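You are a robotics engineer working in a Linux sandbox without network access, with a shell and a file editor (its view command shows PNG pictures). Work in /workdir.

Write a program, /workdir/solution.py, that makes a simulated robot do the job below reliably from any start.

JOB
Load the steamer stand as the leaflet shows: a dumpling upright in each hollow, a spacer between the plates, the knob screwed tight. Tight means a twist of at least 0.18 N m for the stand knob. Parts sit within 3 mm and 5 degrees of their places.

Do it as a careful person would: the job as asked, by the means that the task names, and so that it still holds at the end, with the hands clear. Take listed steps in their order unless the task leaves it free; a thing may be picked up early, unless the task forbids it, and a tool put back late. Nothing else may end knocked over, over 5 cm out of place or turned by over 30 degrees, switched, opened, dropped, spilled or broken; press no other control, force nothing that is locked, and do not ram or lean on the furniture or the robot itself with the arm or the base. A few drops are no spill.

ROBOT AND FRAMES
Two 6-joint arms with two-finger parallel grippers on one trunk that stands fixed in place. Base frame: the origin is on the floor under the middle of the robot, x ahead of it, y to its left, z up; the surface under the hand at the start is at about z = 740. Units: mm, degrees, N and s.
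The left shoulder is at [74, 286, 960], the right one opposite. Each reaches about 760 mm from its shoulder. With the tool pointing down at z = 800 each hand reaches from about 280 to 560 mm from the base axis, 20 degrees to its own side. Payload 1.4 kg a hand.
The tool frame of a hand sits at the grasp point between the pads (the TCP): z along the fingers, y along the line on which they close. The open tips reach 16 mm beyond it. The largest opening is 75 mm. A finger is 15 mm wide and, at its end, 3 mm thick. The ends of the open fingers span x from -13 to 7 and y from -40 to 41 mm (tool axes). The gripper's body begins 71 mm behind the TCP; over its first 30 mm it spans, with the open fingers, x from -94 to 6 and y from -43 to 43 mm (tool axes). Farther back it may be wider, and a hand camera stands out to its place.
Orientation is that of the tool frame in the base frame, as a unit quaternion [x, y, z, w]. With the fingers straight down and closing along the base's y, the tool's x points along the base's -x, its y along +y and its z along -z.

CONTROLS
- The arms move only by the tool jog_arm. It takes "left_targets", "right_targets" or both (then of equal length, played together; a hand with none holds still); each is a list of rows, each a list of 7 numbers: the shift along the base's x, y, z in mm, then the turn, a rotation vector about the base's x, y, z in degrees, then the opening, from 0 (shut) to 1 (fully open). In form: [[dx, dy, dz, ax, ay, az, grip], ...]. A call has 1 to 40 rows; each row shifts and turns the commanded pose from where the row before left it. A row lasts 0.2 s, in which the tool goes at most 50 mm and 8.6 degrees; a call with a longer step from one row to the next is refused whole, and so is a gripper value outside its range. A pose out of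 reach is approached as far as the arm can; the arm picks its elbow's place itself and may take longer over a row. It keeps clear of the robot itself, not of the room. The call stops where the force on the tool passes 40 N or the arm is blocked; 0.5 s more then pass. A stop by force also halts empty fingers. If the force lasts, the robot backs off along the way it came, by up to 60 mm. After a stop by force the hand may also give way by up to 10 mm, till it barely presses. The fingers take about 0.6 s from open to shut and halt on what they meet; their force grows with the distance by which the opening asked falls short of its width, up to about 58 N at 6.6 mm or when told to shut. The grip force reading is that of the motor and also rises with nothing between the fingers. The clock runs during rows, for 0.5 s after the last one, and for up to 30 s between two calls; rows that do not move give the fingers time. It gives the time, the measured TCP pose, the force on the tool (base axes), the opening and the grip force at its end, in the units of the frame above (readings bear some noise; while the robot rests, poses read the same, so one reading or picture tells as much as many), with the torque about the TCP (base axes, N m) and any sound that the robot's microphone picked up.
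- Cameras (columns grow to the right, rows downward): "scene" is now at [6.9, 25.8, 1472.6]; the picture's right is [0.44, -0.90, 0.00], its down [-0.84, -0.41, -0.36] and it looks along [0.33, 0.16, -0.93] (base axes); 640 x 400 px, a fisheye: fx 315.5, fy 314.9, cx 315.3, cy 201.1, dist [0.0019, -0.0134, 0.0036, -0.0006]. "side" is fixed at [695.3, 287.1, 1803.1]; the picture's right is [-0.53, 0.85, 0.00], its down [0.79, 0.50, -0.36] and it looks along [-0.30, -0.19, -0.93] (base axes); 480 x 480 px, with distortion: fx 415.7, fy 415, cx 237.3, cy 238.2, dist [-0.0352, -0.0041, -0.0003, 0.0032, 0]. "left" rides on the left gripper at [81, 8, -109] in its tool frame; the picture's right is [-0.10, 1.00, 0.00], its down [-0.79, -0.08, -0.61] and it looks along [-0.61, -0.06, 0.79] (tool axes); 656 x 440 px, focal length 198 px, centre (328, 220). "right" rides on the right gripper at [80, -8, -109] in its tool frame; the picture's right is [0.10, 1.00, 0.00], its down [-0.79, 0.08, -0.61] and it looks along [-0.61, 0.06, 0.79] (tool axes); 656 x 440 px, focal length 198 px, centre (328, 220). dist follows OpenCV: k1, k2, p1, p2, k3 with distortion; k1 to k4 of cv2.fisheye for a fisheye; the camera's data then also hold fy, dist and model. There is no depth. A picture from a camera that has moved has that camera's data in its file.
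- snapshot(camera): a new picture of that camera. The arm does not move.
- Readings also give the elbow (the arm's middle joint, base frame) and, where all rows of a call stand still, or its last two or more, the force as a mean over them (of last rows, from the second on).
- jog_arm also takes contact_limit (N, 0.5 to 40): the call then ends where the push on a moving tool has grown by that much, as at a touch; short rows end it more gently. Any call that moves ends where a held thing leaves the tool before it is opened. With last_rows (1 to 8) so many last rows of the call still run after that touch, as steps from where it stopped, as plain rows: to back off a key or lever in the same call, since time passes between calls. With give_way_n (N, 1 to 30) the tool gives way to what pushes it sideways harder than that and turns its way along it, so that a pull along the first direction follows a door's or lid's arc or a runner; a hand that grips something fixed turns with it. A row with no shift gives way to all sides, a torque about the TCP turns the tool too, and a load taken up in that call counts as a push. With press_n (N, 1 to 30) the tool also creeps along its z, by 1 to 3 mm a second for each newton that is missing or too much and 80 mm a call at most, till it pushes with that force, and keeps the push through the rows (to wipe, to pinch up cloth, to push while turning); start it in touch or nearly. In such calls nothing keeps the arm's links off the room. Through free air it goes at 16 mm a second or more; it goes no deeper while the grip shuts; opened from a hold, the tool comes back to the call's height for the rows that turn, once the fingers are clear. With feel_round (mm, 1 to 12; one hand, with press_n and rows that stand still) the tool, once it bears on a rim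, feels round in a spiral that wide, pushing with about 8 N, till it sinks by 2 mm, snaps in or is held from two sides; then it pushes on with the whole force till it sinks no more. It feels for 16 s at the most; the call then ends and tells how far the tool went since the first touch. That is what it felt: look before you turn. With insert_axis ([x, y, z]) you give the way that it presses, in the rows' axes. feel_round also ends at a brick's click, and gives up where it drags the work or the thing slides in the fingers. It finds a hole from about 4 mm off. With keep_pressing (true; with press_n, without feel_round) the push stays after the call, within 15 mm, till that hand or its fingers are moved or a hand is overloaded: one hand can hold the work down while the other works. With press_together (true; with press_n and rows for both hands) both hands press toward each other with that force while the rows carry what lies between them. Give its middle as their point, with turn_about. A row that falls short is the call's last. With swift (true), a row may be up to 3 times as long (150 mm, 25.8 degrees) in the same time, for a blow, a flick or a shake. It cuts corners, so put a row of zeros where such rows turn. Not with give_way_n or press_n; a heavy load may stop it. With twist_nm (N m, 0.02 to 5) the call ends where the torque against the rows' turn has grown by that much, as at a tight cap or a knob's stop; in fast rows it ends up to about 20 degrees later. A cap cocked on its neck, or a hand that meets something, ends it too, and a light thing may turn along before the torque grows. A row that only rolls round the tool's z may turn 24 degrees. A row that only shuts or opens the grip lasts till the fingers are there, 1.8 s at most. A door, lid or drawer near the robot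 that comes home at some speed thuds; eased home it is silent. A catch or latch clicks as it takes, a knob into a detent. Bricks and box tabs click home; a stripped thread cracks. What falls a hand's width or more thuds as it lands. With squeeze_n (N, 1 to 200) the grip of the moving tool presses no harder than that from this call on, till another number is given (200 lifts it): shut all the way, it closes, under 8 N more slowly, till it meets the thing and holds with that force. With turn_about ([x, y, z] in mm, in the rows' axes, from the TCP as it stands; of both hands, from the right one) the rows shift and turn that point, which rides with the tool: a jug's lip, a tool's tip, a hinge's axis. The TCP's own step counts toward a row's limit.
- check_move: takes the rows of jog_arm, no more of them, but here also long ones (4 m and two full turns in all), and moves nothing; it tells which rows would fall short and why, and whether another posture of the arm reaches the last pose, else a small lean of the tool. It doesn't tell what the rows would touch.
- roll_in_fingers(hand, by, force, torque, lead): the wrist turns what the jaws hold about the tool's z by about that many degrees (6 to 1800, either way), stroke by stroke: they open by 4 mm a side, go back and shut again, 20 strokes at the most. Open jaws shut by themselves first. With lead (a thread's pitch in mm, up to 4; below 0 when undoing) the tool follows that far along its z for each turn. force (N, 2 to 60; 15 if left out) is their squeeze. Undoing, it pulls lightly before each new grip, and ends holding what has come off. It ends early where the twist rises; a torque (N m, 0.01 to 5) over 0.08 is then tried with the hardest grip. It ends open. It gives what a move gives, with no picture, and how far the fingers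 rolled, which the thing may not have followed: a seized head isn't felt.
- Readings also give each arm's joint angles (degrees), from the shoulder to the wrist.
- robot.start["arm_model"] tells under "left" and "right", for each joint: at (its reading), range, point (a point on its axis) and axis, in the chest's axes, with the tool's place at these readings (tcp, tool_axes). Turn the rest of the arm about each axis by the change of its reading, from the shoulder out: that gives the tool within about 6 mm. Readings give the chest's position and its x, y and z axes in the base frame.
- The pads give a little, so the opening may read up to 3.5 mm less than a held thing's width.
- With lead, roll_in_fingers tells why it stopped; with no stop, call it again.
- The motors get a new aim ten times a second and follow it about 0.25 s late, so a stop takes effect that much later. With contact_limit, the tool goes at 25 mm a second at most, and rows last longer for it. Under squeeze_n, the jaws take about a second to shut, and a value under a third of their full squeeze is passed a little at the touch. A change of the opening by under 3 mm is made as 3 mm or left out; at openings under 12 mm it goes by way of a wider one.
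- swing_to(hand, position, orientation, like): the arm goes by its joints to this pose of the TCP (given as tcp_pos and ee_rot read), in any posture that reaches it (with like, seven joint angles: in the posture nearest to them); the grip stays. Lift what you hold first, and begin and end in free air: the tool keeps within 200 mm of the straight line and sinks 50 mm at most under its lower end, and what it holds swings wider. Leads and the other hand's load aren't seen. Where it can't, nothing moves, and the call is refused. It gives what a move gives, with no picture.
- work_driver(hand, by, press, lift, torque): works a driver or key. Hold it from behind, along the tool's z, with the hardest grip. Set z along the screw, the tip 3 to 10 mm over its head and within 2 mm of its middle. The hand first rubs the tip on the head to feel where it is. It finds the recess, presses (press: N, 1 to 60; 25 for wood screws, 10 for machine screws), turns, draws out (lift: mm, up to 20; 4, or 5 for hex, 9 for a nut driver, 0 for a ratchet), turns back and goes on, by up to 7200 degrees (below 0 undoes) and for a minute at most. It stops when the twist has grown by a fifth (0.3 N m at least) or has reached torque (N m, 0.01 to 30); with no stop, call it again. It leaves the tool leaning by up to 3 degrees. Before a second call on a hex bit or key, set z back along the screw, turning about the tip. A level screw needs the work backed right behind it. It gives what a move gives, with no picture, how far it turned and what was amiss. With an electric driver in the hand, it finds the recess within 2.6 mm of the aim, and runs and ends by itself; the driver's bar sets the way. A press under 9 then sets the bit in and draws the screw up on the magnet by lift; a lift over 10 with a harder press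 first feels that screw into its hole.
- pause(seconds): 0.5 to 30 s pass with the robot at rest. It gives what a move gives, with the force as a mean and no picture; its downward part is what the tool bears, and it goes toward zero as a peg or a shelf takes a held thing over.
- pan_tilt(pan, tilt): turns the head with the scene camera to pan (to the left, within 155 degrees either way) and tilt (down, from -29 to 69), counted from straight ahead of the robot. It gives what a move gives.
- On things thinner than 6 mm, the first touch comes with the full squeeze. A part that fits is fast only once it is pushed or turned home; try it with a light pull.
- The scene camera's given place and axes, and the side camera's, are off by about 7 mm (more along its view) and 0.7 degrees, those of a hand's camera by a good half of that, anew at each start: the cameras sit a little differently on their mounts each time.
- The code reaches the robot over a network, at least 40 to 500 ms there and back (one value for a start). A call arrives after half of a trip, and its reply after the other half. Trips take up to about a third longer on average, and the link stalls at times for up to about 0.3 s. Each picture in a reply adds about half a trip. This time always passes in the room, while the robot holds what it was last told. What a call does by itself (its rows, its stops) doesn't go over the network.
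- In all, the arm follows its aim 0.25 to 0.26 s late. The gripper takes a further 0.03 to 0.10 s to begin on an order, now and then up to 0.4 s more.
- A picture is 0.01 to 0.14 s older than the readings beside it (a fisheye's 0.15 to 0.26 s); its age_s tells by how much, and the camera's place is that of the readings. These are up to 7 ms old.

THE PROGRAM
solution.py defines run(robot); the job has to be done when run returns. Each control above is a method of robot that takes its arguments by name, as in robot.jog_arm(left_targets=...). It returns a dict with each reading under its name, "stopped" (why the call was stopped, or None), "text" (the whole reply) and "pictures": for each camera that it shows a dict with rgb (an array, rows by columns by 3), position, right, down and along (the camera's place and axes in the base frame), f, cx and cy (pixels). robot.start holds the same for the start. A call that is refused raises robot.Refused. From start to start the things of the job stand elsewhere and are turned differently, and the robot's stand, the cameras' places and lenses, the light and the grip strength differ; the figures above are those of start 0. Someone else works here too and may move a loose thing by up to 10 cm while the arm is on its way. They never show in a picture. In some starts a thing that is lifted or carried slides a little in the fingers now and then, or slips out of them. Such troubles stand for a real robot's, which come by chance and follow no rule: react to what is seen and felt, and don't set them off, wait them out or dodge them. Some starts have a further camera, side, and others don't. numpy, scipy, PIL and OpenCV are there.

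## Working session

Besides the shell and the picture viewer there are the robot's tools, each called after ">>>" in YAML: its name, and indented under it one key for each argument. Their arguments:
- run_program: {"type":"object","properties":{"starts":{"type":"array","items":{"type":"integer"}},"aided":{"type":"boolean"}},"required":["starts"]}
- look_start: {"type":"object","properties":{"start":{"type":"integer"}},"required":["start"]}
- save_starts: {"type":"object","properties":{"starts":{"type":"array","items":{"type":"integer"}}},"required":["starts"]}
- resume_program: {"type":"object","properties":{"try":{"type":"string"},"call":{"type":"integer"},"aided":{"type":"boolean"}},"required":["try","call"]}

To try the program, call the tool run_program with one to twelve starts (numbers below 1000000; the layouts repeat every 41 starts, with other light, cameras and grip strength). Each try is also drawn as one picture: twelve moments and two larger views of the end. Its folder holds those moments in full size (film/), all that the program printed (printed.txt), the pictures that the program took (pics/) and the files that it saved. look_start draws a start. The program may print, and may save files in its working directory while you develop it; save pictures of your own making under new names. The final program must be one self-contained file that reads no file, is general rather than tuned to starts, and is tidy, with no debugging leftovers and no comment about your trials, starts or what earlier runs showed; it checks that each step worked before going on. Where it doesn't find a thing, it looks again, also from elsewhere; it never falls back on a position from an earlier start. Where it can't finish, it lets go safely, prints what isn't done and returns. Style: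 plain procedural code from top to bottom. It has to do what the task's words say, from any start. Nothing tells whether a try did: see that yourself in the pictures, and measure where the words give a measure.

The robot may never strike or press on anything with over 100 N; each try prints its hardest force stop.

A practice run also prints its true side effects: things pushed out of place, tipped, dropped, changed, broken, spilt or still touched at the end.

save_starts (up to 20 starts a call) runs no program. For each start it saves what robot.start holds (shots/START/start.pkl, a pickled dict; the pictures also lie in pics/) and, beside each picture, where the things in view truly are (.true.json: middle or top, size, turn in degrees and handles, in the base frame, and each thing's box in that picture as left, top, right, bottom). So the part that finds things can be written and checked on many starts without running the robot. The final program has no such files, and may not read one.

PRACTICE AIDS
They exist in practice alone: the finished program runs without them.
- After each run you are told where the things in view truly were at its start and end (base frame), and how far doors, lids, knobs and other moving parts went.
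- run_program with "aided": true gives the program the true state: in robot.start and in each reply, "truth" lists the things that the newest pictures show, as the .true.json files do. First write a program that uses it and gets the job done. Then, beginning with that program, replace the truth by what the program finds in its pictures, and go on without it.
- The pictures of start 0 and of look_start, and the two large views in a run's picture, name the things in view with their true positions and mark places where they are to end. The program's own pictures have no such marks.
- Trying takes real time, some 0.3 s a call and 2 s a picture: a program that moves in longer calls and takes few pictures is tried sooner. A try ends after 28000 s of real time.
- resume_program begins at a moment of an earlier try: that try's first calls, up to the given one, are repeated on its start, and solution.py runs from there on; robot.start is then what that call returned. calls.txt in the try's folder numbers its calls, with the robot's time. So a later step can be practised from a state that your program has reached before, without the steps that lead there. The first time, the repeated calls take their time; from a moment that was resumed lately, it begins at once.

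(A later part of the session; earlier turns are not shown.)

```bash
cd /workdir && cat src/p1_kin.py src/p2_motion.py
```

```text
"""Load the dumpling steamer: plate, four dumplings, spacer, ... and the knob on top.

The joint readings are several degrees off, so the program first calibrates both arms against the
mottled table top, and works in the table's frame from then on. Lengths are mm, angles degrees.
"""
from contextlib import suppress
from itertools import islice

import cv2
import numpy as np
from scipy.ndimage import map_coordinates, minimum_filter1d
from scipy.optimize import least_squares
from scipy.sparse.csgraph import dijkstra
from scipy.spatial import cKDTree
from scipy.spatial.transform import Rotation

TABLE = 740.0
UP = np.array([0.0, 0.0, 1.0])
HANDS = ("left", "right")


class Record:
    """A plain bundle of named values."""

    def __init__(self, **values):
        vars(self).update(values)


class Trouble(Exception):
    """A step did not work out."""


class NoWay(Trouble):
    """A pose cannot be reached from here; nothing has moved."""


W = Record()  # everything that is known about the robot and the scene; filled in by run()


# ---------------------------------------------------------------- geometry

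def turn(vector):
    """Rotation matrices for rotation vectors."""
    return Rotation.from_rotvec(np.radians(vector)).as_matrix()


def turn_of(matrix):
    """Rotation vectors for rotation matrices."""
    return np.degrees(Rotation.from_matrix(matrix).as_rotvec())


def about(axis, angle):
    """Rotation matrices about the x, y or z axis (0, 1, 2), for any array of angles."""
    angle = np.radians(angle)
    i, j = (axis + 1) % 3, (axis + 2) % 3
    m = np.zeros(np.shape(angle) + (3, 3))
    m[..., axis, axis] = 1
    m[..., i, i] = m[..., j, j] = np.cos(angle)
    m[..., j, i] = np.sin(angle)
    m[..., i, j] = -np.sin(angle)
    return m


def length(v):
    return np.linalg.norm(v, axis=-1)


def unit(v):
    return v / np.maximum(length(v), 1e-9)[..., None]


def wrap(angle, period=360.0):
    return (angle + period / 2) % period - period / 2


def bearing(v):
    return np.degrees(np.arctan2(v[..., 1], v[..., 0]))


def toward(angle):
    """Level unit vectors for bearings."""
    return about(2, angle)[..., 0]


def at_height(p, z):
    return np.array([p[0], p[1], z], float)


def attitude(heading, tilt):
    """Tool axes with the jaws closing level and the fingers leaning by tilt toward heading."""
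    return about(2, heading) @ about(1, -np.asarray(tilt, float)) @ np.diag([-1.0, 1.0, -1.0])


def upright(axis):
    """The smallest rotation that sets this axis vertical."""
    normal = np.cross(axis, UP)
    return turn(unit(normal) * np.degrees(np.arctan2(length(normal), axis[2])))


# ---------------------------------------------------------------- the arms' kinematics

JOINTS = [0, 1, 3, 4, 5, 6]  # the six real joints among the seven readings
LEVEL_TOOL = np.array([[0.0, 0, 1], [0, 1, 0], [-1, 0, 0]])
WRIST_TO_TCP = np.array([44.05, 0.0, 166.35])
SHOULDER_OUT, UPPER_ARM, FOREARM, ELBOW_DROP, WRIST_LINK = 20.0, 264.0, 245.0, 60.0, 74.0
STRAIGHT = np.degrees(np.arctan2(ELBOW_DROP, FOREARM))  # the elbow's reading when the arm is stretched
FOLDING = np.array([0, -0.49, 1, -0.51, 0, 0])  # the joints' shares in drawing the wrist straight in

# How far each joint trails its command, as (expected value, spread): by friction, by friction per
# N m, by a steady offset, per N m of the arm's weight and per N m of a held weight.
TRAILING = np.array([
    [0.3, 0.2, 0.3, 0.45, 0.58, 0.58], [0.08, 0.1, 0.1, 0.12, 0.1, 0.1],
    [0, 0.115, 0.09, 0.4, 0, 0], [0, 0.02, 0.02, 0.15, 0.2, 0],
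    [0, 0, 0, 0, 0, 0], [0.08, 0.3, 0.3, 0.15, 0.1, 0.1],
    [0, 0, 0, 0, 0, 0], [0, 0.04, 0.05, 0.3, 0.3, 0],
    [0, -0.53, -0.53, -4.2, -4.2, -4.2], [0, 0, 0, 0, 0, 0]]).reshape(5, 2, 6)

# Arm errors as (expected value, spread): joint zeros, sag per N m, play with the load, play with
# the motion, the camera's shift and turn on its mount, and the shift and lean of the arm's foot.
ERRORS = np.array([
    [0, 0, 0, 0, 0, 0], [0.6, 0.6, 0.8, 3.5, 2.0, 2.5],
    [0, 0.06, -0.05, 0.45, 0.1, 0], [0, 0.03, 0.06, 0.3, 0.3, 0],
    [0, 0, 0, 0.15, 0.05, 0], [0, 0, 0, 0.15, 0.08, 0.2],
    [-0.14, -0.07, -0.02, -0.03, -0.09, -0.05], [0.03, 0.03, 0.03, 0.03, 0.03, 0.03],
    [0, 0, 0, 0, 0, 0], [3.5, 3.5, 5.0, 0.35, 0.35, 0.35],
    [0, 0, 0, 0, 0, 0], [15, 10, 8, 0.1, 0.1, 0]]).reshape(6, 2, 6)
STAND_LEAN_SPREAD = np.array([1.0, 1.0, 6.0])  # the robot's lean about x and y, and its height


def forward(arm, q):
    """TCP, tool axes and the points elbow, wrist pitch and wrist centre for joint angles."""
    side = arm.side
    swing = about(2, -side * q[..., 0])
    fore = q[..., 1] + q[..., 2] - 90
    link = swing @ about(1, fore + q[..., 3])
    axes = link @ about(2, side * (q[..., 4] - 90)) @ about(0, -side * q[..., 5]) @ LEVEL_TOOL
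    elbow = arm.foot + SHOULDER_OUT * swing[..., 0] + UPPER_ARM * (swing @ about(1, q[..., 1]))[..., 2]
    pitch = elbow + swing @ about(1, fore) @ np.array([FOREARM, 0, ELBOW_DROP])
    wrist = pitch + WRIST_LINK * link[..., 0]
    return wrist + axes @ WRIST_TO_TCP, axes, (elbow, pitch, wrist)


def inverse(arm, place, axes):
    """Joint angles for a tool pose; the elbow's angle comes out negative where it is too far."""
    wrist = place - axes @ WRIST_TO_TCP - arm.foot
    swing = bearing(wrist)
    m = about(2, -swing) @ axes @ LEVEL_TOOL.T
    pitch = np.arctan2(-m[..., 2, 0], m[..., 0, 0])
    out = length(wrist[..., :2]) - SHOULDER_OUT - WRIST_LINK * np.cos(pitch)
    rise = wrist[..., 2] + WRIST_LINK * np.sin(pitch)
    fore = np.hypot(FOREARM, ELBOW_DROP)
    cosine = (out ** 2 + rise ** 2 - UPPER_ARM ** 2 - fore ** 2) / (2 * UPPER_ARM * fore)
    bend = np.arccos(np.clip(cosine, -1, 1))
    q2 = np.degrees(np.arctan2(out, rise) - np.arctan2(fore * np.sin(bend), UPPER_ARM + fore * np.cos(bend)))
    q3 = np.degrees(bend) + STRAIGHT
    q4 = np.degrees(pitch) - q2 - q3 + 90
    q5 = 90 + arm.side * np.degrees(np.arcsin(np.clip(m[..., 1, 0], -1, 1)))
    q6 = -arm.side * np.degrees(np.arctan2(-m[..., 1, 2], m[..., 1, 1]))
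    q3 = np.where(cosine > 1, -100 * (cosine - 1), q3)
    return np.stack([-arm.side * swing, q2, q3, q4, q5, q6], -1)


def gravity_torques(arm, q):
    """Rough torques about each joint, in N m: of the arm's own weight, and of what the hand bears."""
    place, axes, (elbow, pitch, wrist) = forward(arm, q)
    swing = about(2, -arm.side * q[..., 0])
    shoulder = arm.foot + SHOULDER_OUT * swing[..., 0]
    across = swing[..., 1]
    masses = [(1.3, (shoulder + elbow) / 2), (1.0, (elbow + pitch) / 2), (0.45, wrist),
              (0.4, place + axes @ [-44, 0, -190]), (0.7, place + axes @ [-42, 0, -100])]
    pivots = [(shoulder, across), (elbow, across), (pitch, across),
              (wrist, arm.side * np.cross(unit(wrist - pitch), across)), (wrist, -arm.side * axes[..., 2])]
    own, borne = np.zeros((2,) + q.shape)
    for n, (point, axis) in enumerate(pivots):
        lever = np.cross(-9.81e-3 * UP, axis)
        own[..., n + 1] = sum(kg * ((middle - point) * lever).sum(-1) for kg, middle in masses[n:])
        borne[..., n + 1] = arm.bears * ((place - point) * lever).sum(-1)
    return own, borne


def joint_error(errors, torque, way):
    return errors[0] + errors[1] * torque + errors[2] * np.tanh(torque / 0.03) + errors[3] * way


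def least_bend(arm, errors, q):
    """The elbow's bend at which the arm reaches farthest.

    The shift in the readings is made up by the joints, which falls short as the elbow straightens.
    """
    rise = np.radians(q[..., 1] - FOLDING[1] * (q[..., 2] - STRAIGHT))
    outward = toward(-arm.side * q[..., 0]) @ errors[5, :3] * np.sin(rise)
    return np.degrees(np.sqrt(abs(outward) * (1 / UPPER_ARM + 1 / FOREARM))) + 1e-3


def real_angles(arm, errors, q, torque, way):
    q = q + joint_error(errors, torque, way)
    least = least_bend(arm, errors, q)
    bend = np.maximum(q[..., 2] - STRAIGHT, least)
    return q + (np.hypot(bend, least ** 2 / bend) - bend)[..., None] * FOLDING


def mounting(arm, errors, lean):
    """Rotation and shift that carry the arm's nominal frame into the table's."""
    rotation = turn(errors[5, 3:] + [lean[0], lean[1], 0])
    return rotation, arm.foot - rotation @ arm.foot + errors[5, :3] + [0, 0, lean[2] + np.radians(lean[0]) * arm.foot[1]]


def true_pose(arm, q, way=0.0):
    """Where the tool really is at these motor angles, reached moving this way."""
    place, axes, _ = forward(arm, real_angles(arm, arm.errors, q, sum(gravity_torques(arm, q)), way))
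    rotation, shift = mounting(arm, arm.errors, W.lean)
    return place @ rotation.T + shift + arm.drift, rotation @ axes


def motor_angles(arm, place, axes, way=0.0):
    """Motor angles that really bring the tool to a pose."""
    rotation, shift = mounting(arm, arm.errors, W.lean)
    q = inverse(arm, (place - shift - arm.drift) @ rotation, rotation.T @ axes)
    bend, least = np.maximum(q[..., 2] - STRAIGHT, 0), least_bend(arm, arm.errors, q)
    q = q - (bend - np.sqrt(bend ** 2 / 2 + np.sqrt(np.maximum(bend ** 4 / 4 - least ** 4, 0))))[..., None] * FOLDING
    return q - joint_error(arm.errors, sum(gravity_torques(arm, q - arm.errors[0])), way)


def spare_angle(arm, q):
    """How far the joints are from the nearest end of their range; a stretched elbow counts as one."""
    stretch = q[..., 2] - STRAIGHT - np.maximum(1.15 * least_bend(arm, arm.errors, q), 8)
    return np.minimum(np.minimum(q - arm.low, arm.high - q).min(-1), stretch)


# ---------------------------------------------------------------- moving

JAW_SPAN = 75.0
WEIGHT = {"stand": 0.33, "plate": 0.22, "spacer": 0.06, "knob": 0.02, "dumpling": 0.03}
PARKED = np.array([-60.0, -15, 100, 65, 90, 0])


def new_arm(name, start):
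    side = 1 if name == "left" else -1
    model = start["arm_model"][name]
    low, high = np.array(model["range"], float)[JOINTS].T
    arm = Record(name=name, side=side, low=low, high=high, errors=ERRORS[:, 0].copy(),
                 foot=np.array([60.0, 300.0 * side, 960.0]), drift=np.zeros(3), way=np.zeros(6),
                 q=None, opening=JAW_SPAN, shut=False, squeeze=200, load=None, bears=0.0, view=None,
                 trailing=TRAILING[:, 0].T.copy(), trailing_doubt=TRAILING[:, 1].T[:, :, None] ** 2 * np.eye(5))
    read_arm(arm, start)
    arm.aim = arm.q.copy()
    picture = start["pictures"][name]
    place, axes, _ = forward(arm, arm.q)
    arm.lens = axes.T @ (np.array(picture["position"]) - place)
    arm.lens_axes = axes.T @ camera_axes(picture)
    return arm


def read_arm(arm, reply):
    axes = Rotation.from_quat(reply[arm.name + "_ee_rot"]).as_matrix()
    q = inverse(arm, np.array(reply[arm.name + "_tcp_pos"]), axes)
    if arm.q is not None:
        arm.way = np.clip(arm.way + (q - arm.q) / 0.15 * (abs(q - arm.q) > 0.12), -1, 1)
    arm.q = q
    arm.width, arm.pinch = reply[arm.name + "_width"], reply[arm.name + "_finger_force"]
    arm.force = np.array(reply[arm.name + "_contact_force"])
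    arm.torque = np.array(reply[arm.name + "_torque"])


def tool_pose(arm):
    return true_pose(arm, arm.q, arm.way)


def send(arm, aims, **options):
    """Play a list of commanded joint angles as rows of jog_arm. Returns the last reply."""
    for first in range(0, len(aims), 40):
        chain = np.vstack([arm.aim, aims[first:first + 40]])
        places, axes, _ = forward(arm, chain)
        turns = turn_of(axes[1:] @ axes[:-1].transpose(0, 2, 1))
        rows = np.c_[np.diff(places, axis=0), turns, np.full(len(turns), arm.opening / JAW_SPAN)]
        try:
            reply = W.robot.jog_arm(**{arm.name + "_targets": rows.tolist()}, **options)
        except W.robot.Refused as refusal:
            raise Trouble(f"a move of the {arm.name} arm was refused: {refusal}")
        arm.aim = chain[-1]
        for each in W.arms.values():
            read_arm(each, reply)
        if reply["stopped"] or "out of reach" in reply["text"]:
            arm.aim = arm.q.copy()
            if not reply["stopped"]:  # rows count from the commanded pose, so that has to be known again
                with suppress(W.robot.Refused):
                    W.robot.swing_to(hand=arm.name, position=reply[arm.name + "_tcp_pos"],
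                                     orientation=reply[arm.name + "_ee_rot"], like=np.insert(arm.q, 2, 0).tolist())
            raise Trouble(f"the {arm.name} arm stopped short: {reply['stopped'] or 'out of reach'}")
    return reply


def trailing_terms(arm, q, way):
    own, borne = gravity_torques(arm, q)
    return np.stack([way + 0 * own, way * abs(own + borne), 1 + 0 * own, own, borne], -1)


def trailing(arm, q, way):
    """How far the command has to lead the joints while they move this way (-1 to 1)."""
    return (trailing_terms(arm, q, way) * arm.trailing).sum(-1)


def learn_trailing(arm, way):
    """Refine the model of the joints that have just moved (way is 0 for the others)."""
    terms = trailing_terms(arm, arm.q, way)
    for n in np.flatnonzero(way):
        gain = arm.trailing_doubt[n] @ terms[n]
        spread = gain @ terms[n] + 0.04
        surprise = arm.aim[n] - arm.q[n] - terms[n] @ arm.trailing[n]
        arm.trailing[n] += gain / spread * np.clip(surprise, -2 * spread ** 0.5, 2 * spread ** 0.5)
        arm.trailing_doubt[n] -= np.outer(gain, gain) / spread
        arm.trailing_doubt[n, 2, 2] += 0.0005


def follow(arm, path, pace=1.0, free=True):
    """Go along a dense path of motor angles, leading each joint by its friction."""
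    path = np.vstack([arm.q, path])
    places, axes, _ = forward(arm, path)
    effort = np.maximum.reduce([length(np.diff(places, axis=0)) / 36,
                                length(turn_of(axes[1:] @ axes[:-1].transpose(0, 2, 1))) / 5.5,
                                abs(np.diff(path, axis=0)).max(1) / 9])
    progress = np.r_[0, np.cumsum(effort / pace + 1e-6)]
    count = int(np.ceil(1.2 * progress[-1])) + 1
    eased = progress[-1] * np.interp(np.arange(1, count + 1) / count, [0, 0.1, 0.8, 1], [0, 0.06, 0.88, 1])
    goals = np.stack([np.interp(eased, progress, joint) for joint in path.T], 1)
    steps = np.diff(np.vstack([arm.q, goals]), axis=0)
    middle = trailing(arm, arm.q, 0)
    way = np.clip((arm.aim - arm.q - middle) / (trailing(arm, arm.q, 1) - middle), -1, 1)
    ways = []
    for step in steps:
        way = np.clip(way + step / 0.08, -1, 1)
        ways.append(way)
    aims = np.clip(goals + trailing(arm, goals, np.array(ways)), arm.low + 0.3, arm.high - 0.3)
    reply = send(arm, within_row_limits(arm, np.vstack([aims, aims[-1]])))
    if free:
        learn_trailing(arm, way * (way * steps[-3:].sum(0) > 0.7) * (abs(way) == 1))
    return reply


def within_row_limits(arm, aims):
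    """Split the steps that are too long for one row."""
    chain = np.vstack([arm.aim, aims])
    places, axes, _ = forward(arm, chain)
    parts = np.maximum(length(np.diff(places, axis=0)) / 46, length(turn_of(axes[1:] @ axes[:-1].transpose(0, 2, 1))) / 8)
    return np.vstack([np.linspace(a, b, int(n) + 2)[1:] for a, b, n in zip(chain, chain[1:], parts)])


def straight_line(start, goal, count):
    """Poses from one (place, axes) to another, the first left out."""
    share = np.arange(1, count + 1)[:, None] / count
    return start[0] + share * (goal[0] - start[0]), turn(share * turn_of(goal[1] @ start[1].T)) @ start[1]


def through(arm, places, axes):
    """Motor angles along a row of poses, with the gears' play on the side that each joint moves to."""
    plain = motor_angles(arm, places, axes)
    if spare_angle(arm, plain[-1]) < 0 or spare_angle(arm, plain).min() < min(spare_angle(arm, arm.q) - 1, 0):
        raise NoWay(f"the {arm.name} arm cannot reach {np.round(places[-1])}")
    way, last, path = arm.way, motor_angles(arm, *tool_pose(arm)), []
    for q in plain:
        way = np.clip(way + (q - last) / 0.15, -1, 1)
        path.append(q - arm.errors[3] * way)
        last = q


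def glide(arm, place, axes=None, pace=0.4, free=True):
    """Move the tool in a straight line."""
    now = tool_pose(arm)
    goal = (place, now[1] if axes is None else axes)
    count = int(max(length(place - now[0]) / 3, length(turn_of(goal[1] @ now[1].T)))) + 1
    return follow(arm, through(arm, *straight_line(now, goal, count)), pace, free)


def come_down(arm, place, axes, within, point):
    """Lower a point of the tool to where a pose puts it, within so many mm sideways and in height.

    The joints stick and slip. So the tool also pitches a little on its way, which keeps them all
    moving, and a miss is mended by a fresh approach rather than by a nudge.
    """
    outward, target = toward(bearing(place - arm.foot)), place + axes @ point
    pitched = turn(np.outer([3, -3, 1.5, -1.5, 0], np.cross(UP, outward))) @ axes
    starts = motor_angles(arm, target + 14 * UP - pitched @ point, pitched)
    run_up = abs(starts - motor_angles(arm, place, axes))[:, 1:4].min(1) + 100 * np.minimum(spare_angle(arm, starts) - 1.5, 0)
    start, lead = pitched[np.argmax(run_up)], 0.8 * UP + 0.5 * outward
    for attempt in range(5):
        glide(arm, target + lead + 14 * UP - start @ point, start)
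        glide(arm, place + lead, axes, 0.2)
        now, now_axes = tool_pose(arm)
        miss = target - now - now_axes @ point
        note("down", miss, arm.force)
        if length(miss[:2]) < within[0] + 0.15 * attempt and abs(miss[2]) < within[1] + 0.15 * attempt:
            return
        lead += np.clip(0.6 * miss, -2, 2)
    raise Trouble(f"the {arm.name} hand keeps missing its aim")


def touch_down(arm, place, axes):
    """Lower a held part till it rests on what is under it."""
    for depth in (1, 3, 5):
        glide(arm, place - depth * UP, axes, 0.1, False)
        note("touch", miss_of(arm, place, axes), arm.force)
        if tool_pose(arm)[0][2] < place[2] + 1.2:
            return
    if tool_pose(arm)[0][2] > place[2] + 3.5:
        raise Trouble(f"the {arm.load.kind} does not go all the way down")


def jaws(arm, opening, squeeze=None):
    """Bring the jaws to a width, pressing no harder than a squeeze in N."""
    options = {} if squeeze in (None, arm.squeeze) else {"squeeze_n": squeeze}
    send(arm, [np.clip(arm.q + trailing(arm, arm.q, 0), arm.low + 0.3, arm.high - 0.3)])
    arm.opening, arm.shut, arm.squeeze = opening, squeeze is not None, options.get("squeeze_n", arm.squeeze)
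    for rows in (5 if arm.shut else 1, 1, 1, 1):
        before = arm.width
        with suppress(Trouble):  # dough that gives way counts as having left the fingers
            send(arm, [arm.aim] * rows, **options)
        if abs(arm.width - opening) < 1.5 or abs(arm.width - before) < 0.4:
            break
        options = {}
```

```bash
cd /workdir && cat src/p5_plan.py src/p6_skills.py
```

```text
# ---------------------------------------------------------------- keeping clear

def hand_points(arm, width):
    """Points on the gripper's surface, about a centimetre apart, in the tool's axes."""
    points = []
    for corners in hand_blocks(arm.side, width):
        sizes = [length(corners[1, 1] - corners[1, 0]), length(corners[1, 3] - corners[1, 0]), length(corners[1, 0] - corners[0, 0])]
        shares = np.stack(np.meshgrid(*(np.linspace(0, 1, int(size / 11) + 2) for size in sizes)), -1).reshape(-1, 3)
        u, v, w = shares[(abs(shares - 0.5) == 0.5).any(1)].T[..., None]
        lower, upper = (c[0] + u * (c[1] - c[0]) + v * (c[3] - c[0]) for c in corners)
        points.append(lower + w * (upper - lower))
    return np.vstack(points)


def gaps_at(points, solids, floor):
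    """Distances of points from these solids and the fixtures; the table and the plates count only where floor is set."""
    gaps = np.where(floor, np.minimum(points[..., 2] - TABLE, NEAR), NEAR)
    for distances, bottom, top in W.walls:
        off = abs(points[..., 2] - (bottom + top) / 2) - (top - bottom) / 2
        near = off < NEAR
        gaps[near] = np.minimum(gaps[near], np.maximum(plan_value(distances, points[near]), off[near]))
    for solid in with_rod(solids):
        half = RADIUS[solid.kind] + NEAR + HEIGHT[solid.kind] * length(solid.axes[:2, 2])
        near = (points[..., 2] < solid.place[2] + HEIGHT[solid.kind] + NEAR) & (floor | (solid.kind != "plate"))
        near[near] = (abs(points[near][:, :2] - solid.place[:2]) < half).all(1)
        gaps[near] = np.minimum(gaps[near], surface_distance(solid, points[near]) - 1)
    return gaps


def clearance(arm, places, axes, width, solids, load=None, close=False):
    """For each pose, the joints' spare angle and the least gap to anything. In close work the fingertips may touch down."""
    q = motor_angles(arm, places, axes)
    spare, gaps = spare_angle(arm, q), np.zeros(len(places))
    good = spare > 0
    if good.any():
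        body = hand_points(arm, width)
        if load:
            body = np.vstack([body, on_thing(load, surface_points(load.kind, 8 + int(RADIUS[load.kind] / 2)))])
        points = places[good, None] + body @ axes[good].transpose(0, 2, 1)
        gaps[good] = gaps_at(points, solids, np.broadcast_to(~(close & (body[:, 2] > -2)), points.shape[:2])).min(1)
        elbow, pitch, wrist = forward(arm, q[good] + arm.errors[0])[2]
        links = np.stack([elbow, (elbow + pitch) / 2, (elbow + 3 * pitch) / 4, pitch, wrist, 1.4 * wrist - 0.4 * pitch], 1)
        room = gaps_at(links[:, 1:] - 25 * UP, solids, np.ones((good.sum(), 5), bool)).min(1)
        gaps[good] = np.minimum(gaps[good], np.where(room < NEAR - 1, room - 20, NEAR))
    return spare, gaps


def obstacles(but=None):
    held = [arm.load.thing for arm in W.arms.values() if arm.load]
    return [thing for thing in W.things if thing is not but and all(thing is not other for other in held)]


# ---------------------------------------------------------------- finding a way

def as_node(arm, place, axes):
    """A pose as bearing and distance from the arm's foot, height, heading counted from that bearing, and tilt."""
    way, heading = bearing(place - arm.foot), bearing(axes[:, 1]) - 90
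    tilt = np.degrees(np.arctan2(axes[:, 2] @ toward(heading), -axes[2, 2]))
    return np.array([way, length((place - arm.foot)[:2]), place[2], wrap(heading - way), tilt])


def node_poses(arm, nodes):
    places = arm.foot * [1, 1, 0] + nodes[:, 1:2] * toward(nodes[:, 0]) + nodes[:, 2:3] * UP
    return places, attitude(nodes[:, 0] + nodes[:, 3], nodes[:, 4])


def find_way(arm, start, goal, margin):
    """A short chain of nodes that keeps a margin (less near its ends), with the gaps along it; or None."""
    scale, solids = np.array([7, 1, 1, 1.8, 2.5]), obstacles()

    def measure(nodes):
        return clearance(arm, *node_poses(arm, nodes), max(arm.opening, arm.width), solids, arm.load)

    ends = np.array([start, goal])
    end_spare, end_gaps = measure(ends)

    def check(nodes):
        spare, gaps = measure(nodes)
        away = length((nodes[:, None] - ends) * scale)
        return (spare > min(2, end_spare.min() - 0.5)) & (gaps > np.minimum(margin, (end_gaps - 3 + 0.2 * away).min(1))), gaps

    low, high = ends.min(0), ends.max(0)
    scattered = W.random.uniform(np.minimum(low - [20, 0, 0, 25, 0], [999, 290, 999, 0, 99]),
                                 np.maximum(high + [20, 0, 0, 25, 0], [-999, 420, 1040, 0, -99]), (110, 5))
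    beside = [end + [way, out, up, 0, 0] for end in ends for up in (25, 70, 130) for way, out in [(0, 0), (0, -60), (0, -130), (9, 0), (-9, 0)]]
    nodes = np.vstack([beside, scattered])
    nodes = np.vstack([ends, nodes[check(nodes)[0]]])
    costs, known = length((nodes[:, None] - nodes) * scale) + 25, {}
    for _ in range(250):
        total, before = dijkstra(costs, indices=0, return_predecessors=True)
        if not np.isfinite(total[1]):
            return None
        chain = [1]
        while chain[0]:
            chain.insert(0, before[chain[0]])
        for a, b in zip(chain, chain[1:]):
            if (a, b) not in known:
                line = np.linspace(nodes[a], nodes[b], int(costs[a, b] / 11))[1:]
                good, gaps = check(line)
                known[a, b] = line, gaps
                if not good.all():
                    costs[a, b] = costs[b, a] = 0
                    break
        else:
            return [np.concatenate(part) for part in zip(*(known[edge] for edge in zip(chain, chain[1:])))]
    return None


def travel(arm, place, axes):
    """Go to a pose round everything, slowly where there is little room."""
    now = tool_pose(arm)
    start, goal = as_node(arm, *now), as_node(arm, place, axes)
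    for margin in (26, 26, 16, 9):
        way = find_way(arm, start, goal, margin)
        if way is not None:
            break
    else:
        raise NoWay(f"no way for the {arm.name} arm to {np.round(place)}")
    nodes, gaps = way
    places, level = node_poses(arm, nodes)
    rolls = turn_of(np.array([now[1], axes]) @ node_poses(arm, np.array([start, goal]))[1].transpose(0, 2, 1))
    share = np.arange(1, len(nodes) + 1)[:, None] / len(nodes)
    pace = np.clip(minimum_filter1d(gaps, 5) / 40, 0.25, 1.0)
    follow(arm, through(arm, places, turn((1 - share) * rolls[0] + share * rolls[1]) @ level), pace)


def parked(arm):
    return abs(arm.q - PARKED).max() < 4


def park(arm):
    if not parked(arm):
        travel(arm, *true_pose(arm, PARKED))


def make_room_for(arm):
    for other in W.arms.values():
        if other is not arm:
            park(other)


def views_of(target):
    """Pictures of a place from one side after another, as steep as the empty hands can take them."""
    tilts, ups, backs = np.array([(tilt, up, back) for tilt in (0, 15, 30, 45) for up in (55, 95) for back in (0, 45, 90)], float).T
    for arm in sorted(W.arms.values(), key=lambda arm: length(target - arm.foot)):
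        for heading in bearing(target - arm.foot) + np.array([0, 80, -80]):
            places, axes = target + ups[:, None] * UP - backs[:, None] * toward(heading), attitude(heading, tilts)
            spare, gaps = clearance(arm, places, axes, 50, obstacles())
            good = np.flatnonzero((spare > 3) & (gaps > 14))
            if len(good) and not arm.load:
                make_room_for(arm)
                jaws(arm, 50)
                with suppress(NoWay):
                    travel(arm, places[good[0]], axes[good[0]])
                    yield look(arm)


# ---------------------------------------------------------------- choosing a hold

# How each part is held: the fingertips' height above its base, its width there, how much wider the
# jaws open, their squeeze in N, the tilts of the tool that may be used (the best first), and the
# cost of each step down that list.
HOLDS = {
    "stand": Record(tips=140, width=8, slack=28, squeeze=30, tilts=(20, 30, 40, 48), reluctance=0.5),
    "plate": Record(tips=15.5, width=24, slack=14, squeeze=40, tilts=(-13, -20, 0, 15, 30, 42), reluctance=0.4),
    "spacer": Record(tips=8, width=22, slack=14, squeeze=20, tilts=(0, -13, 15, 30, 42, 50, 54, 57, 59), reluctance=0.4),
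    "knob": Record(tips=14, width=30, slack=14, squeeze=40, tilts=(0, 8, 15, 30, 42, 50, 55, 59), reluctance=0.4),
    "dumpling": Record(tips=7, width=38, slack=12, squeeze=3, tilts=(0, 12, -12, 24, 35, 45), reluctance=0.9)}
FINGERTIPS = np.array([[-8.0, 0, 16], [7, 0, 16]])
HEADINGS = np.arange(-180, 180, 10.0)
HOVER = 45.0


def ideal_load(kind, tilt):
    """Where an upright part sits in the tool's axes when it is taken at this tilt, with the camera off the table."""
    axes = attitude(0, tilt)
    anchor = np.array([0.5 + 6.5 * np.clip(tilt / 35, -1, 1), 0, 16])
    tips = HOLDS[kind].tips - 2.5 * (kind == "dumpling" and tilt > 30)
    height = max(tips - min((FINGERTIPS - anchor) @ axes[2]), 4.6 - ([100, 0, -108] - anchor) @ axes[2])
    return new_thing(kind, anchor - height * axes[2], axes.T)


def fallen_load(thing, heading, tilt):
    """Where a fallen part sits in the tool's axes when it is taken by its waist."""
    axes = attitude(heading, tilt).T @ thing.axes
    load = new_thing(thing.kind, [0, 0, 11] - WAIST[thing.kind] * axes[:, 2], axes)
    load.tilt = tilt
    return load


def tilt_of(load):
    return np.degrees(np.arctan2(-load.axes[0, 2], -load.axes[2, 2]))


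def pose_for(load, base, heading):
    """The tool's pose that has its load on base, for any array of headings; upright, unless the load has a set tilt."""
    level = attitude(0, tilt_of(load) if load.tilt is None else load.tilt)
    axes = about(2, heading) @ (upright(level @ load.axes[:, 2]) @ level if load.tilt is None else level)
    return base - axes @ load.place, axes


def off_the_deck(place, axes):
    """The pose, raised where the fingertips would touch a plate."""
    lowest = (place + FINGERTIPS @ axes.T)[:, 2].min()
    decks = [thing.place[2] + DECK for thing in obstacles() if thing.kind == "plate" and length((thing.place - place)[:2]) < 95]
    return place + max([deck + 2.5 - lowest for deck in decks] + [0]) * UP, axes


def heading_costs(arm, load, base, rise, slack, solids, headings=HEADINGS):
    """How awkward each heading is for going straight down onto base from so high; inf where it won't do."""
    places, axes = pose_for(load, base, headings)
    spare, gaps = np.full(len(headings), np.inf), np.full(len(headings), np.inf)
    for up in (rise, 0):
        spare = np.minimum(spare, spare_angle(arm, motor_angles(arm, places + up * UP, axes)))
    for up in np.linspace(0, rise, int(rise / 30) + 2):
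        good = (spare > 1.5) & (gaps > 3)
        if good.any():
            found = clearance(arm, places[good] + up * UP, axes[good], HOLDS[load.kind].width + slack, solids, close=True)[1]
            gaps[good] = np.minimum(gaps[good], found)
    costs = 25 / np.clip(spare, 1, 25) + 40 / np.clip(gaps, 1, 14) + abs(wrap(headings - bearing(base - arm.foot))) / 90
    return np.where((spare > 1.5) & (gaps > 3), costs, np.inf)


# ---------------------------------------------------------------- what is where

def in_tool(thing, tool):
    return new_thing(thing.kind, (thing.place - tool[0]) @ tool[1], tool[1].T @ thing.axes)


def in_room(load, tool):
    return new_thing(load.kind, tool[0] + tool[1] @ load.place, tool[1] @ load.axes)


def yaw_of(thing):
    return bearing(thing.axes[:, 0])


def stack(kind=None):
    """The parts that are in their places, from the bottom up."""
    return sorted((thing for thing in W.things if thing.done and kind in (None, thing.kind)), key=lambda thing: thing.place[2])


def loose(kind):
    return [thing for thing in obstacles() if thing.kind == kind and not thing.done]


def lies_on(plate, kind, place):
    return plate.kind == "plate" and kind in FALLEN and length((plate.place - place)[:2]) < RADIUS["plate"]


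def astray():
    """Loose parts that lie on a plate."""
    return [thing for thing in obstacles() if not thing.done and any(lies_on(other, thing.kind, thing.place) for other in obstacles())]


def seat():
    """Where the next part comes to rest on the rod."""
    return W.stand.place + UP * sum(HEIGHT[thing.kind] for thing in stack() if thing.kind in ("stand", "plate", "spacer"))


def rod_top():
    return W.stand.place + HEIGHT["rod"] * UP


def hollows():
    return on_thing(stack("plate")[-1], HOLLOWS)


def empty_hollows():
    return [n for n, base in enumerate(hollows()) if all(length(thing.place - base) > 10 for thing in stack("dumpling"))]


def sits_right(dumpling, within=2.3):
    return lean_of(dumpling) < 20 and length(hollows() - dumpling.place).min() < within


def held_things(view):
    arm = W.arms.get(view.camera)
    return [in_room(arm.load, view.tool)] if arm and arm.load else []


def in_the_way(view, kind, place, but=None):
    """What may hide a part at a place or blur its outline; of a plate that it lies on, only the hub."""
    level = support_height(kind, place)
    others = [other for other in with_rod(obstacles(but)) if other.place[2] + HEIGHT[other.kind] > level]
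    return [new_thing("spacer", other.place + 4 * UP) if lies_on(other, kind, place) else other for other in others] + held_things(view)


def lose(thing):
    """Forget a part that is not where it was thought to be; it will be searched for."""
    W.things.remove(thing)
    W.lost_at = thing.place


def spot(view, thing):
    """Refine where a loose thing is and which way up. Says whether the picture shows that."""
    others = in_the_way(view, thing.kind, waist_of(thing), thing)
    on_steel = thing.kind == "dumpling" and any(lies_on(other, thing.kind, thing.place) for other in obstacles())
    found, seen, fits = fit_outline(view, thing, SLIDING, others)
    good = seen > 0.3 and fits > 0.6 and not on_steel
    found, score = found if good else thing, 0
    if thing.kind == "plate" and good:
        found, score = fit_holes(view, found, SLIDING_AND_SPINNING, others)
        found, good = new_thing("plate", at_height(found.place, thing.place[2]), about(2, yaw_of(found))), score >= 8
    elif thing.kind == "dumpling":
        pleated, score = fit_pleats(view, found, square(6 if good else 9), others)
        found, good = (pleated, True) if score > PLEATED else (found, good and thing.sure and length(found.place - thing.place) < 5)
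    elif thing.kind in FALLEN:
        good = good and thing.sure
    if not good and thing.kind in FALLEN:
        found = identify(view, thing.kind, waist_of(found), others)
        good = found is not None
    note("spot", thing.kind, good, good and (found.place, found.place - thing.place, round(lean_of(found))), "%.2f %.2f %.2f" % (seen, fits, score), "doubt %.2f" % view.doubt, vs_truth(found or thing))
    if good:
        thing.place, thing.axes, thing.sure = found.place, found.axes, True
    return good


def spot_or_lose(view, thing):
    """Spot a part, from other sides if something is there that this picture does not show well. Says whether it did."""
    if spot(view, thing):
        return True
    pixels = project(view, waist_of(thing) + square(4, 2)[None])
    if thing.kind in FALLEN and sample((view.grades["table"] + view.grades["leaf"]).astype(np.float32), pixels, 0).mean() < 0.6:
        if any(spot(other, thing) for other in views_of(waist_of(thing))):
            return False
    lose(thing)
    W.mirages.append(thing)
    raise Trouble(f"the {thing.kind} is not where it was")


def spot_stand(view):
    """Refine where the stand is, by its top plate once it has one. Says whether that worked."""
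    before, top = W.stand.place, (stack("plate") or [W.stand])[-1]
    above = [thing for thing in stack() if thing.place[2] >= top.place[2]]
    if top is W.stand:
        found, seen, fits = fit_outline(view, top, SLIDING, obstacles(top) + held_things(view))
        good = seen > 0.45 and fits > 0.55
        found = found if length(found.place - before) > 2.5 else top
        note("stand", found.place - before, "%.2f %.2f" % (seen, fits), "doubt %.2f" % view.doubt, vs_truth(found))
    else:
        others = above[1:] + [new_thing("rod", before)] + held_things(view)
        found, holes = fit_holes(view, top, SLIDING_AND_SPINNING, others)
        good = holes >= 7
        if not good:
            found, holes = fit_holes(view, top, SLIDING_AND_SPINNING, others, 22)
            good = holes >= 10
        note("stack", found.place - top.place, "%.1f" % (yaw_of(found) - yaw_of(top)), holes, "doubt %.2f" % view.doubt, vs_truth(found))
    if good and (view.doubt < 1.2 or length(found.place - top.place) > 6):
        spin = about(2, yaw_of(found) - yaw_of(top))
        for thing in above:
            thing.place, thing.axes = before + spin @ (thing.place - before), spin @ thing.axes
        for thing in stack():
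            thing.place = thing.place + (found.place - before) * [1, 1, 0]
    return good


def still_holds(arm):
    if arm.load.kind == "dumpling":
        return arm.pinch > 1.2
    return -4.5 < arm.width - HOLDS[arm.load.kind].width < 3


def fit_held_plate(view, plate):
    """Fit the holes of a plate that may have slid, tipped or turned in the fingers."""
    changes = [np.r_[-down * UP, tip * view.tool[1][:, 1]] for down in (0, 4, 8) for tip in (0, 4, -4)]
    guesses = [moved(plate, change, view.tool[0]) for change in changes]
    return max((fit_holes(view, guess, 5 * np.eye(6), yaws=np.arange(-18, 19.0)) for guess in guesses), key=lambda fit: fit[1])


def check_load(arm, view, standing=False):
    """Measure how the part sits in the fingers: where it stands as they shut, or later how far it has slid down."""
    load, held = arm.load, in_room(arm.load, view.tool)
    if not still_holds(arm):
        raise Trouble(f"the {load.kind} has left the fingers")
    across = view.tool[1][:, 1]
    along = np.cross(across, UP) if standing else UP
    if load.kind == "plate":
        found, holes = fit_held_plate(view, held)
        good = holes >= 8
        note("holes", holes)
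    elif load.kind == "dumpling":
        reach = np.arange(-5, 5.1, 0.5) if standing else np.arange(-15, 5, 0.5)
        shifts = np.array([far * along + aside * across for far in reach for aside in np.arange(-1.5, 2, 0.5)])
        found, score = fit_pleats(view, held, shifts, squash=np.eye(3) - (1 - arm.width / 37) * np.outer(across, across))
        good = score > PLEATED
        note("pleats %.2f" % score)
    else:
        found, seen, fits = fit_outline(view, held, np.c_[[30 * along, 5 * across], np.zeros((2, 3))])
        good = seen > 0.15 and fits > 0.5
        note("outline %.2f %.2f" % (seen, fits))
    note("in hand", load.kind, good, (found.place - held.place) @ np.array([along, across]).T, turn_of(found.axes @ held.axes.T), arm.width, arm.pinch, vs_truth(held))
    if load.kind == "plate" and not good:
        raise Trouble("the plate has shifted in the fingers")
    shown = unit(held.place - view.place)[2] < -0.35 if standing else abs(found.place - held.place)[2] > 2
    if good and (shown or load.kind == "plate"):
        found = in_tool(found, view.tool)
        load.place, load.axes = found.place, found.axes


# ---------------------------------------------------------------- taking and putting

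def hover_over(arm, thing, load, heading):
    """Go over a part and look at it. Says whether it stands as the plan took it to."""
    make_room_for(arm)
    jaws(arm, HOLDS[thing.kind].width + HOLDS[thing.kind].slack)
    place, axes = pose_for(load, thing.place, heading)
    travel(arm, place + HOVER * UP, axes)
    before = new_thing(thing.kind, thing.place, thing.axes)
    if not spot_or_lose(look(arm), thing):
        return False
    spin = wrap(yaw_of(thing) - yaw_of(before), 90) if thing.kind == "plate" else 0
    return length(thing.place - before.place) < 10 and thing.axes[:, 2] @ before.axes[:, 2] > 0.95 and abs(spin) < 4


def grip(arm, thing, load):
    """Shut the jaws on a part, which they centre between them."""
    for width in (32, 28.5, 25) if thing.kind == "dumpling" else (0,):  # dough would go on yielding
        jaws(arm, width, HOLDS[thing.kind].squeeze)
        note("closing", width, arm.width, arm.pinch)
        if arm.pinch > 1.4:
            break
    view = look(arm)
    arm.load = in_tool(thing, view.tool)
    note("grip", arm.load.place - load.place, arm.width, arm.pinch)
    arm.load.place[1], arm.load.tilt, arm.load.thing = load.place[1], load.tilt, thing
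    check_load(arm, view, standing=True)


def take(arm, thing, load, heading):
    place, axes = off_the_deck(*pose_for(load, thing.place, heading))
    come_down(arm, place, axes, (2.5, 2.2), load.place)
    grip(arm, thing, load)
    arm.bears = WEIGHT[thing.kind]
    glide(arm, place + HOVER * UP, axes, 0.3)
    check_load(arm, look(arm))


def let_go(arm, base):
    thing, hold, held = arm.load.thing, HOLDS[arm.load.kind], in_room(arm.load, tool_pose(arm))
    thing.place, thing.axes = base, about(2, yaw_of(held))
    if arm.load.tilt is not None:
        axes = about(2, bearing(held.axes[:, 2])) @ about(1, FALLEN[thing.kind][0]) if lean_of(held) > 55 else np.eye(3)
        thing.place, thing.axes, thing.sure = resting(thing.kind, waist_of(held), axes).place, axes, False
    arm.load, arm.bears = None, 0.0
    jaws(arm, hold.width + hold.slack / 2)
    return thing


def lift_clear(arm, least=HOVER):
    """Lift the hand by the least height and on till it and its load are clear; straight up, if the arm reaches."""
    place, axes = tool_pose(arm)
    inward = -toward(bearing(place - arm.foot))
    places = np.array([place + up * UP + back * inward for back in (0, 25) for up in np.arange(least, 200, 10)])
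    spare, gaps = clearance(arm, places, np.tile(axes, (len(places), 1, 1)), max(arm.opening, arm.width), obstacles(), arm.load)
    merits = np.where(spare > 0.5, np.minimum(gaps, 14) - length((places - place)[:, :2]), -99)
    glide(arm, places[np.argmax(merits.round(3))], axes, 0.3)


def put_down(arm, base, heading):
    """Put the part on the table or the leaf."""
    place, axes = pose_for(arm.load, base, heading)
    travel(arm, place + HOVER * UP, axes)
    check_load(arm, look(arm))
    glide(arm, *pose_for(arm.load, base + 8 * UP, heading))
    touch_down(arm, *pose_for(arm.load, base, heading))
    thing = let_go(arm, base)
    lift_clear(arm)
    spot_or_lose(look(arm), thing)


def look_at_stand(arm, place, axes):
    """Find the stand from beside a pose over it, where the load does not hide it."""
    target = on_thing(stack("plate")[-1], STEAM_HOLES) if stack("plate") else on_thing(W.stand, CLOUDS["stand"][:72:3])
    offsets = [[way, out, 0, 0, tilt] for way in range(-32, 33, 8) for out in (0, -70, 50) for tilt in (0, 15)]
    places, attitudes = node_poses(arm, as_node(arm, place, axes) + offsets)
    spare, gaps = clearance(arm, places, attitudes, arm.width, obstacles(), arm.load)
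    options = []
    for n in np.flatnonzero((spare > 3) & (gaps > 12)):
        view = Record(**{**vars(arm.view), "tool": (places[n], attitudes[n]), "width": arm.width})
        view.place, view.axes = lens_pose(arm, arm.errors, *view.tool)
        share = sample(in_sight(view, held_things(view)), project(view, target)[None], 0).mean()
        detour = length(places[n] - place) + length(places[n] - tool_pose(arm)[0])
        options.append((0.5 * detour + 3 * offsets[n][4] - 700 * min(share, 0.85), n))
    for _, n in sorted(options)[:10:3]:
        with suppress(NoWay):
            travel(arm, places[n], attitudes[n])
            view = look(arm)
            if arm.load:
                check_load(arm, view)
            if spot_stand(view):
                return
    W.stand_lost, W.lost_at = True, W.stand.place
    raise Trouble("the stand is not where it was")


def onto_rod(arm, heading):
    """Lower the held part over the rod's end; where it lands on that instead, try a little to each side."""
    def pose(up, aside=0):
        return pose_for(arm.load, rod_top() + aside + up * UP, heading)

    look_at_stand(arm, *pose(22))
    travel(arm, *pose(22))
    check_load(arm, look(arm))
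    for aside in np.vstack([np.zeros(3), 2.2 * toward(heading + np.array([0, 180, 90, 270]))]):
        come_down(arm, *pose(4, aside), (1.1, 3), arm.load.place)
        glide(arm, *pose(-11, aside), 0.1, False)
        view = look(arm)
        check_load(arm, view)
        depth = rod_top()[2] - in_room(arm.load, view.tool).place[2]
        note("entered %.1f" % depth, aside, miss_of(arm, *pose(-11, aside)), arm.force)
        if depth > 3.5:
            arm.load.place = arm.load.place - aside @ view.tool[1]
            return
    raise Trouble(f"the {arm.load.kind} keeps missing the rod")


def thread_on(arm, heading, yaw=None):
    """Lower a spacer, or a plate with its hollows turned to yaw, down the rod."""
    onto_rod(arm, heading)
    base = seat()
    if yaw is not None:
        heading += wrap(yaw - yaw_of(in_room(arm.load, pose_for(arm.load, base, heading))), 90)
    glide(arm, *pose_for(arm.load, base + 6 * UP, heading), 0.25, False)
    touch_down(arm, *pose_for(arm.load, base, heading))
    let_go(arm, base).done = True
    leave_rod(arm)


def leave_rod(arm):
    lift_clear(arm, max(HOVER, rod_top()[2] + 20 - tool_pose(arm)[0][2]))
    if not spot_stand(look(arm)):
        look_at_stand(arm, *tool_pose(arm))


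def nest(arm, number, heading):
    """Set a dumpling into a hollow of the top plate."""
    def pose(up):
        return off_the_deck(*pose_for(arm.load, hollows()[number] + up * UP, heading))

    travel(arm, *pose(HOVER))
    view = look(arm)
    check_load(arm, view)
    if not spot_stand(view):
        look_at_stand(arm, *pose(HOVER + 40))
        travel(arm, *pose(HOVER))
    come_down(arm, *pose(2.0), (1.4, 1.8), arm.load.place)
    dumpling = let_go(arm, hollows()[number])
    lift_clear(arm)
    view = look(arm)
    spot_stand(view)
    dumpling.place, dumpling.sure = hollows()[number], False
    spot_or_lose(view, dumpling)
    note("NESTED", dumpling.place - hollows()[number], vs_truth(dumpling))
    dumpling.done = sits_right(dumpling)
    if not dumpling.done:
        raise Trouble("the dumpling does not sit right in its hollow")


# ---------------------------------------------------------------- screwing

PITCH, THREAD_LENGTH, TIGHT = 1.25, 7.0, 0.38  # the twist read for tight leaves room for the joints' friction


def stroke_range(arm, load):
    """The first and last heading of the longest clockwise stroke that the arm can give the knob."""
    headings = bearing(W.stand.place - arm.foot) + np.arange(120, -121, -5.0)
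    solids = [thing for thing in obstacles() if thing.kind != "knob"]
    spare = spare_angle(arm, motor_angles(arm, *pose_for(load, seat(), headings)))
    good = (spare > 5) & np.isfinite(heading_costs(arm, load, seat(), 30, HOLDS["knob"].slack, solids, headings))
    runs = [run[good[run]] for run in np.split(np.arange(len(good)), np.flatnonzero(np.diff(good)) + 1)]
    run = max(runs, key=len)
    return (headings[run[0]], headings[run[-1]]) if len(run) else (0.0, 0.0)


def stroke(arm, first, last):
    """Turn the gripped knob, in ever smaller steps as it nears its seat. Says whether it is tight.

    The hand presses down meanwhile: only its friction on the table keeps the stand from turning along.
    """
    heading, twist = first, 0.0
    base = in_room(arm.load, tool_pose(arm)).place
    while heading > last and twist < TIGHT:
        arm.bears = -2.4 if twist > 0.13 or W.turned > 1500 else -0.8
        step = min(12 if twist > 0.13 else 28 if W.turned > 1500 else 80, heading - last)
        heading, W.turned = heading - step, W.turned + step
        glide(arm, *pose_for(arm.load, at_height(W.stand.place, base[2]), heading), 1.2 if step > 30 else 0.7, False)
        twist = arm.torque[2]
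        note("turn %d" % W.turned, in_room(arm.load, tool_pose(arm)).place - seat(), arm.force, arm.torque)
    arm.bears = 0.0
    glide(arm, *pose_for(arm.load, at_height(W.stand.place, base[2]), heading + 10 * twist), 0.7, False)
    return twist >= TIGHT


def screw_tight(arm, load):
    """Screw the knob down, stroke by stroke."""
    knob, (first, last) = stack("knob")[0], stroke_range(arm, load)

    def base():
        return seat() + max(THREAD_LENGTH - PITCH * W.turned / 360, 0) * UP

    while W.turned < 3600:
        if not arm.load:
            if not spot_stand(look(arm)):
                leave_rod(arm)
                travel(arm, *pose_for(load, base() + 30 * UP, first))
            glide(arm, *pose_for(load, base() + 2 * UP, first))
            knob.place = base()
            grip(arm, knob, load)
        tight = stroke(arm, first + wrap(bearing(tool_pose(arm)[1][:, 1]) - 90 - first), last)
        let_go(arm, base())
        jaws(arm, HOLDS["knob"].width + HOLDS["knob"].slack)
        if tight:
            break
        headings = np.linspace(last, first - 8, 60)
        follow(arm, through(arm, *pose_for(load, base() + 2 * UP, headings)), 1.4)
    lift_clear(arm, 20)
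    view = look(arm)
    spot_stand(view)
    found, seen, fits = fit_outline(view, new_thing("knob", seat()), SINKING)
    note("KNOB", found.place - seat(), "%.2f %.2f" % (seen, fits), W.turned, vs_truth(found))
    if not tight:
        raise Trouble("the knob turns without getting tight")
    if fits > 0.5 and found.place[2] > seat()[2] + 3.5:
        raise Trouble("the knob jams above the top plate")
    W.tight = True
```

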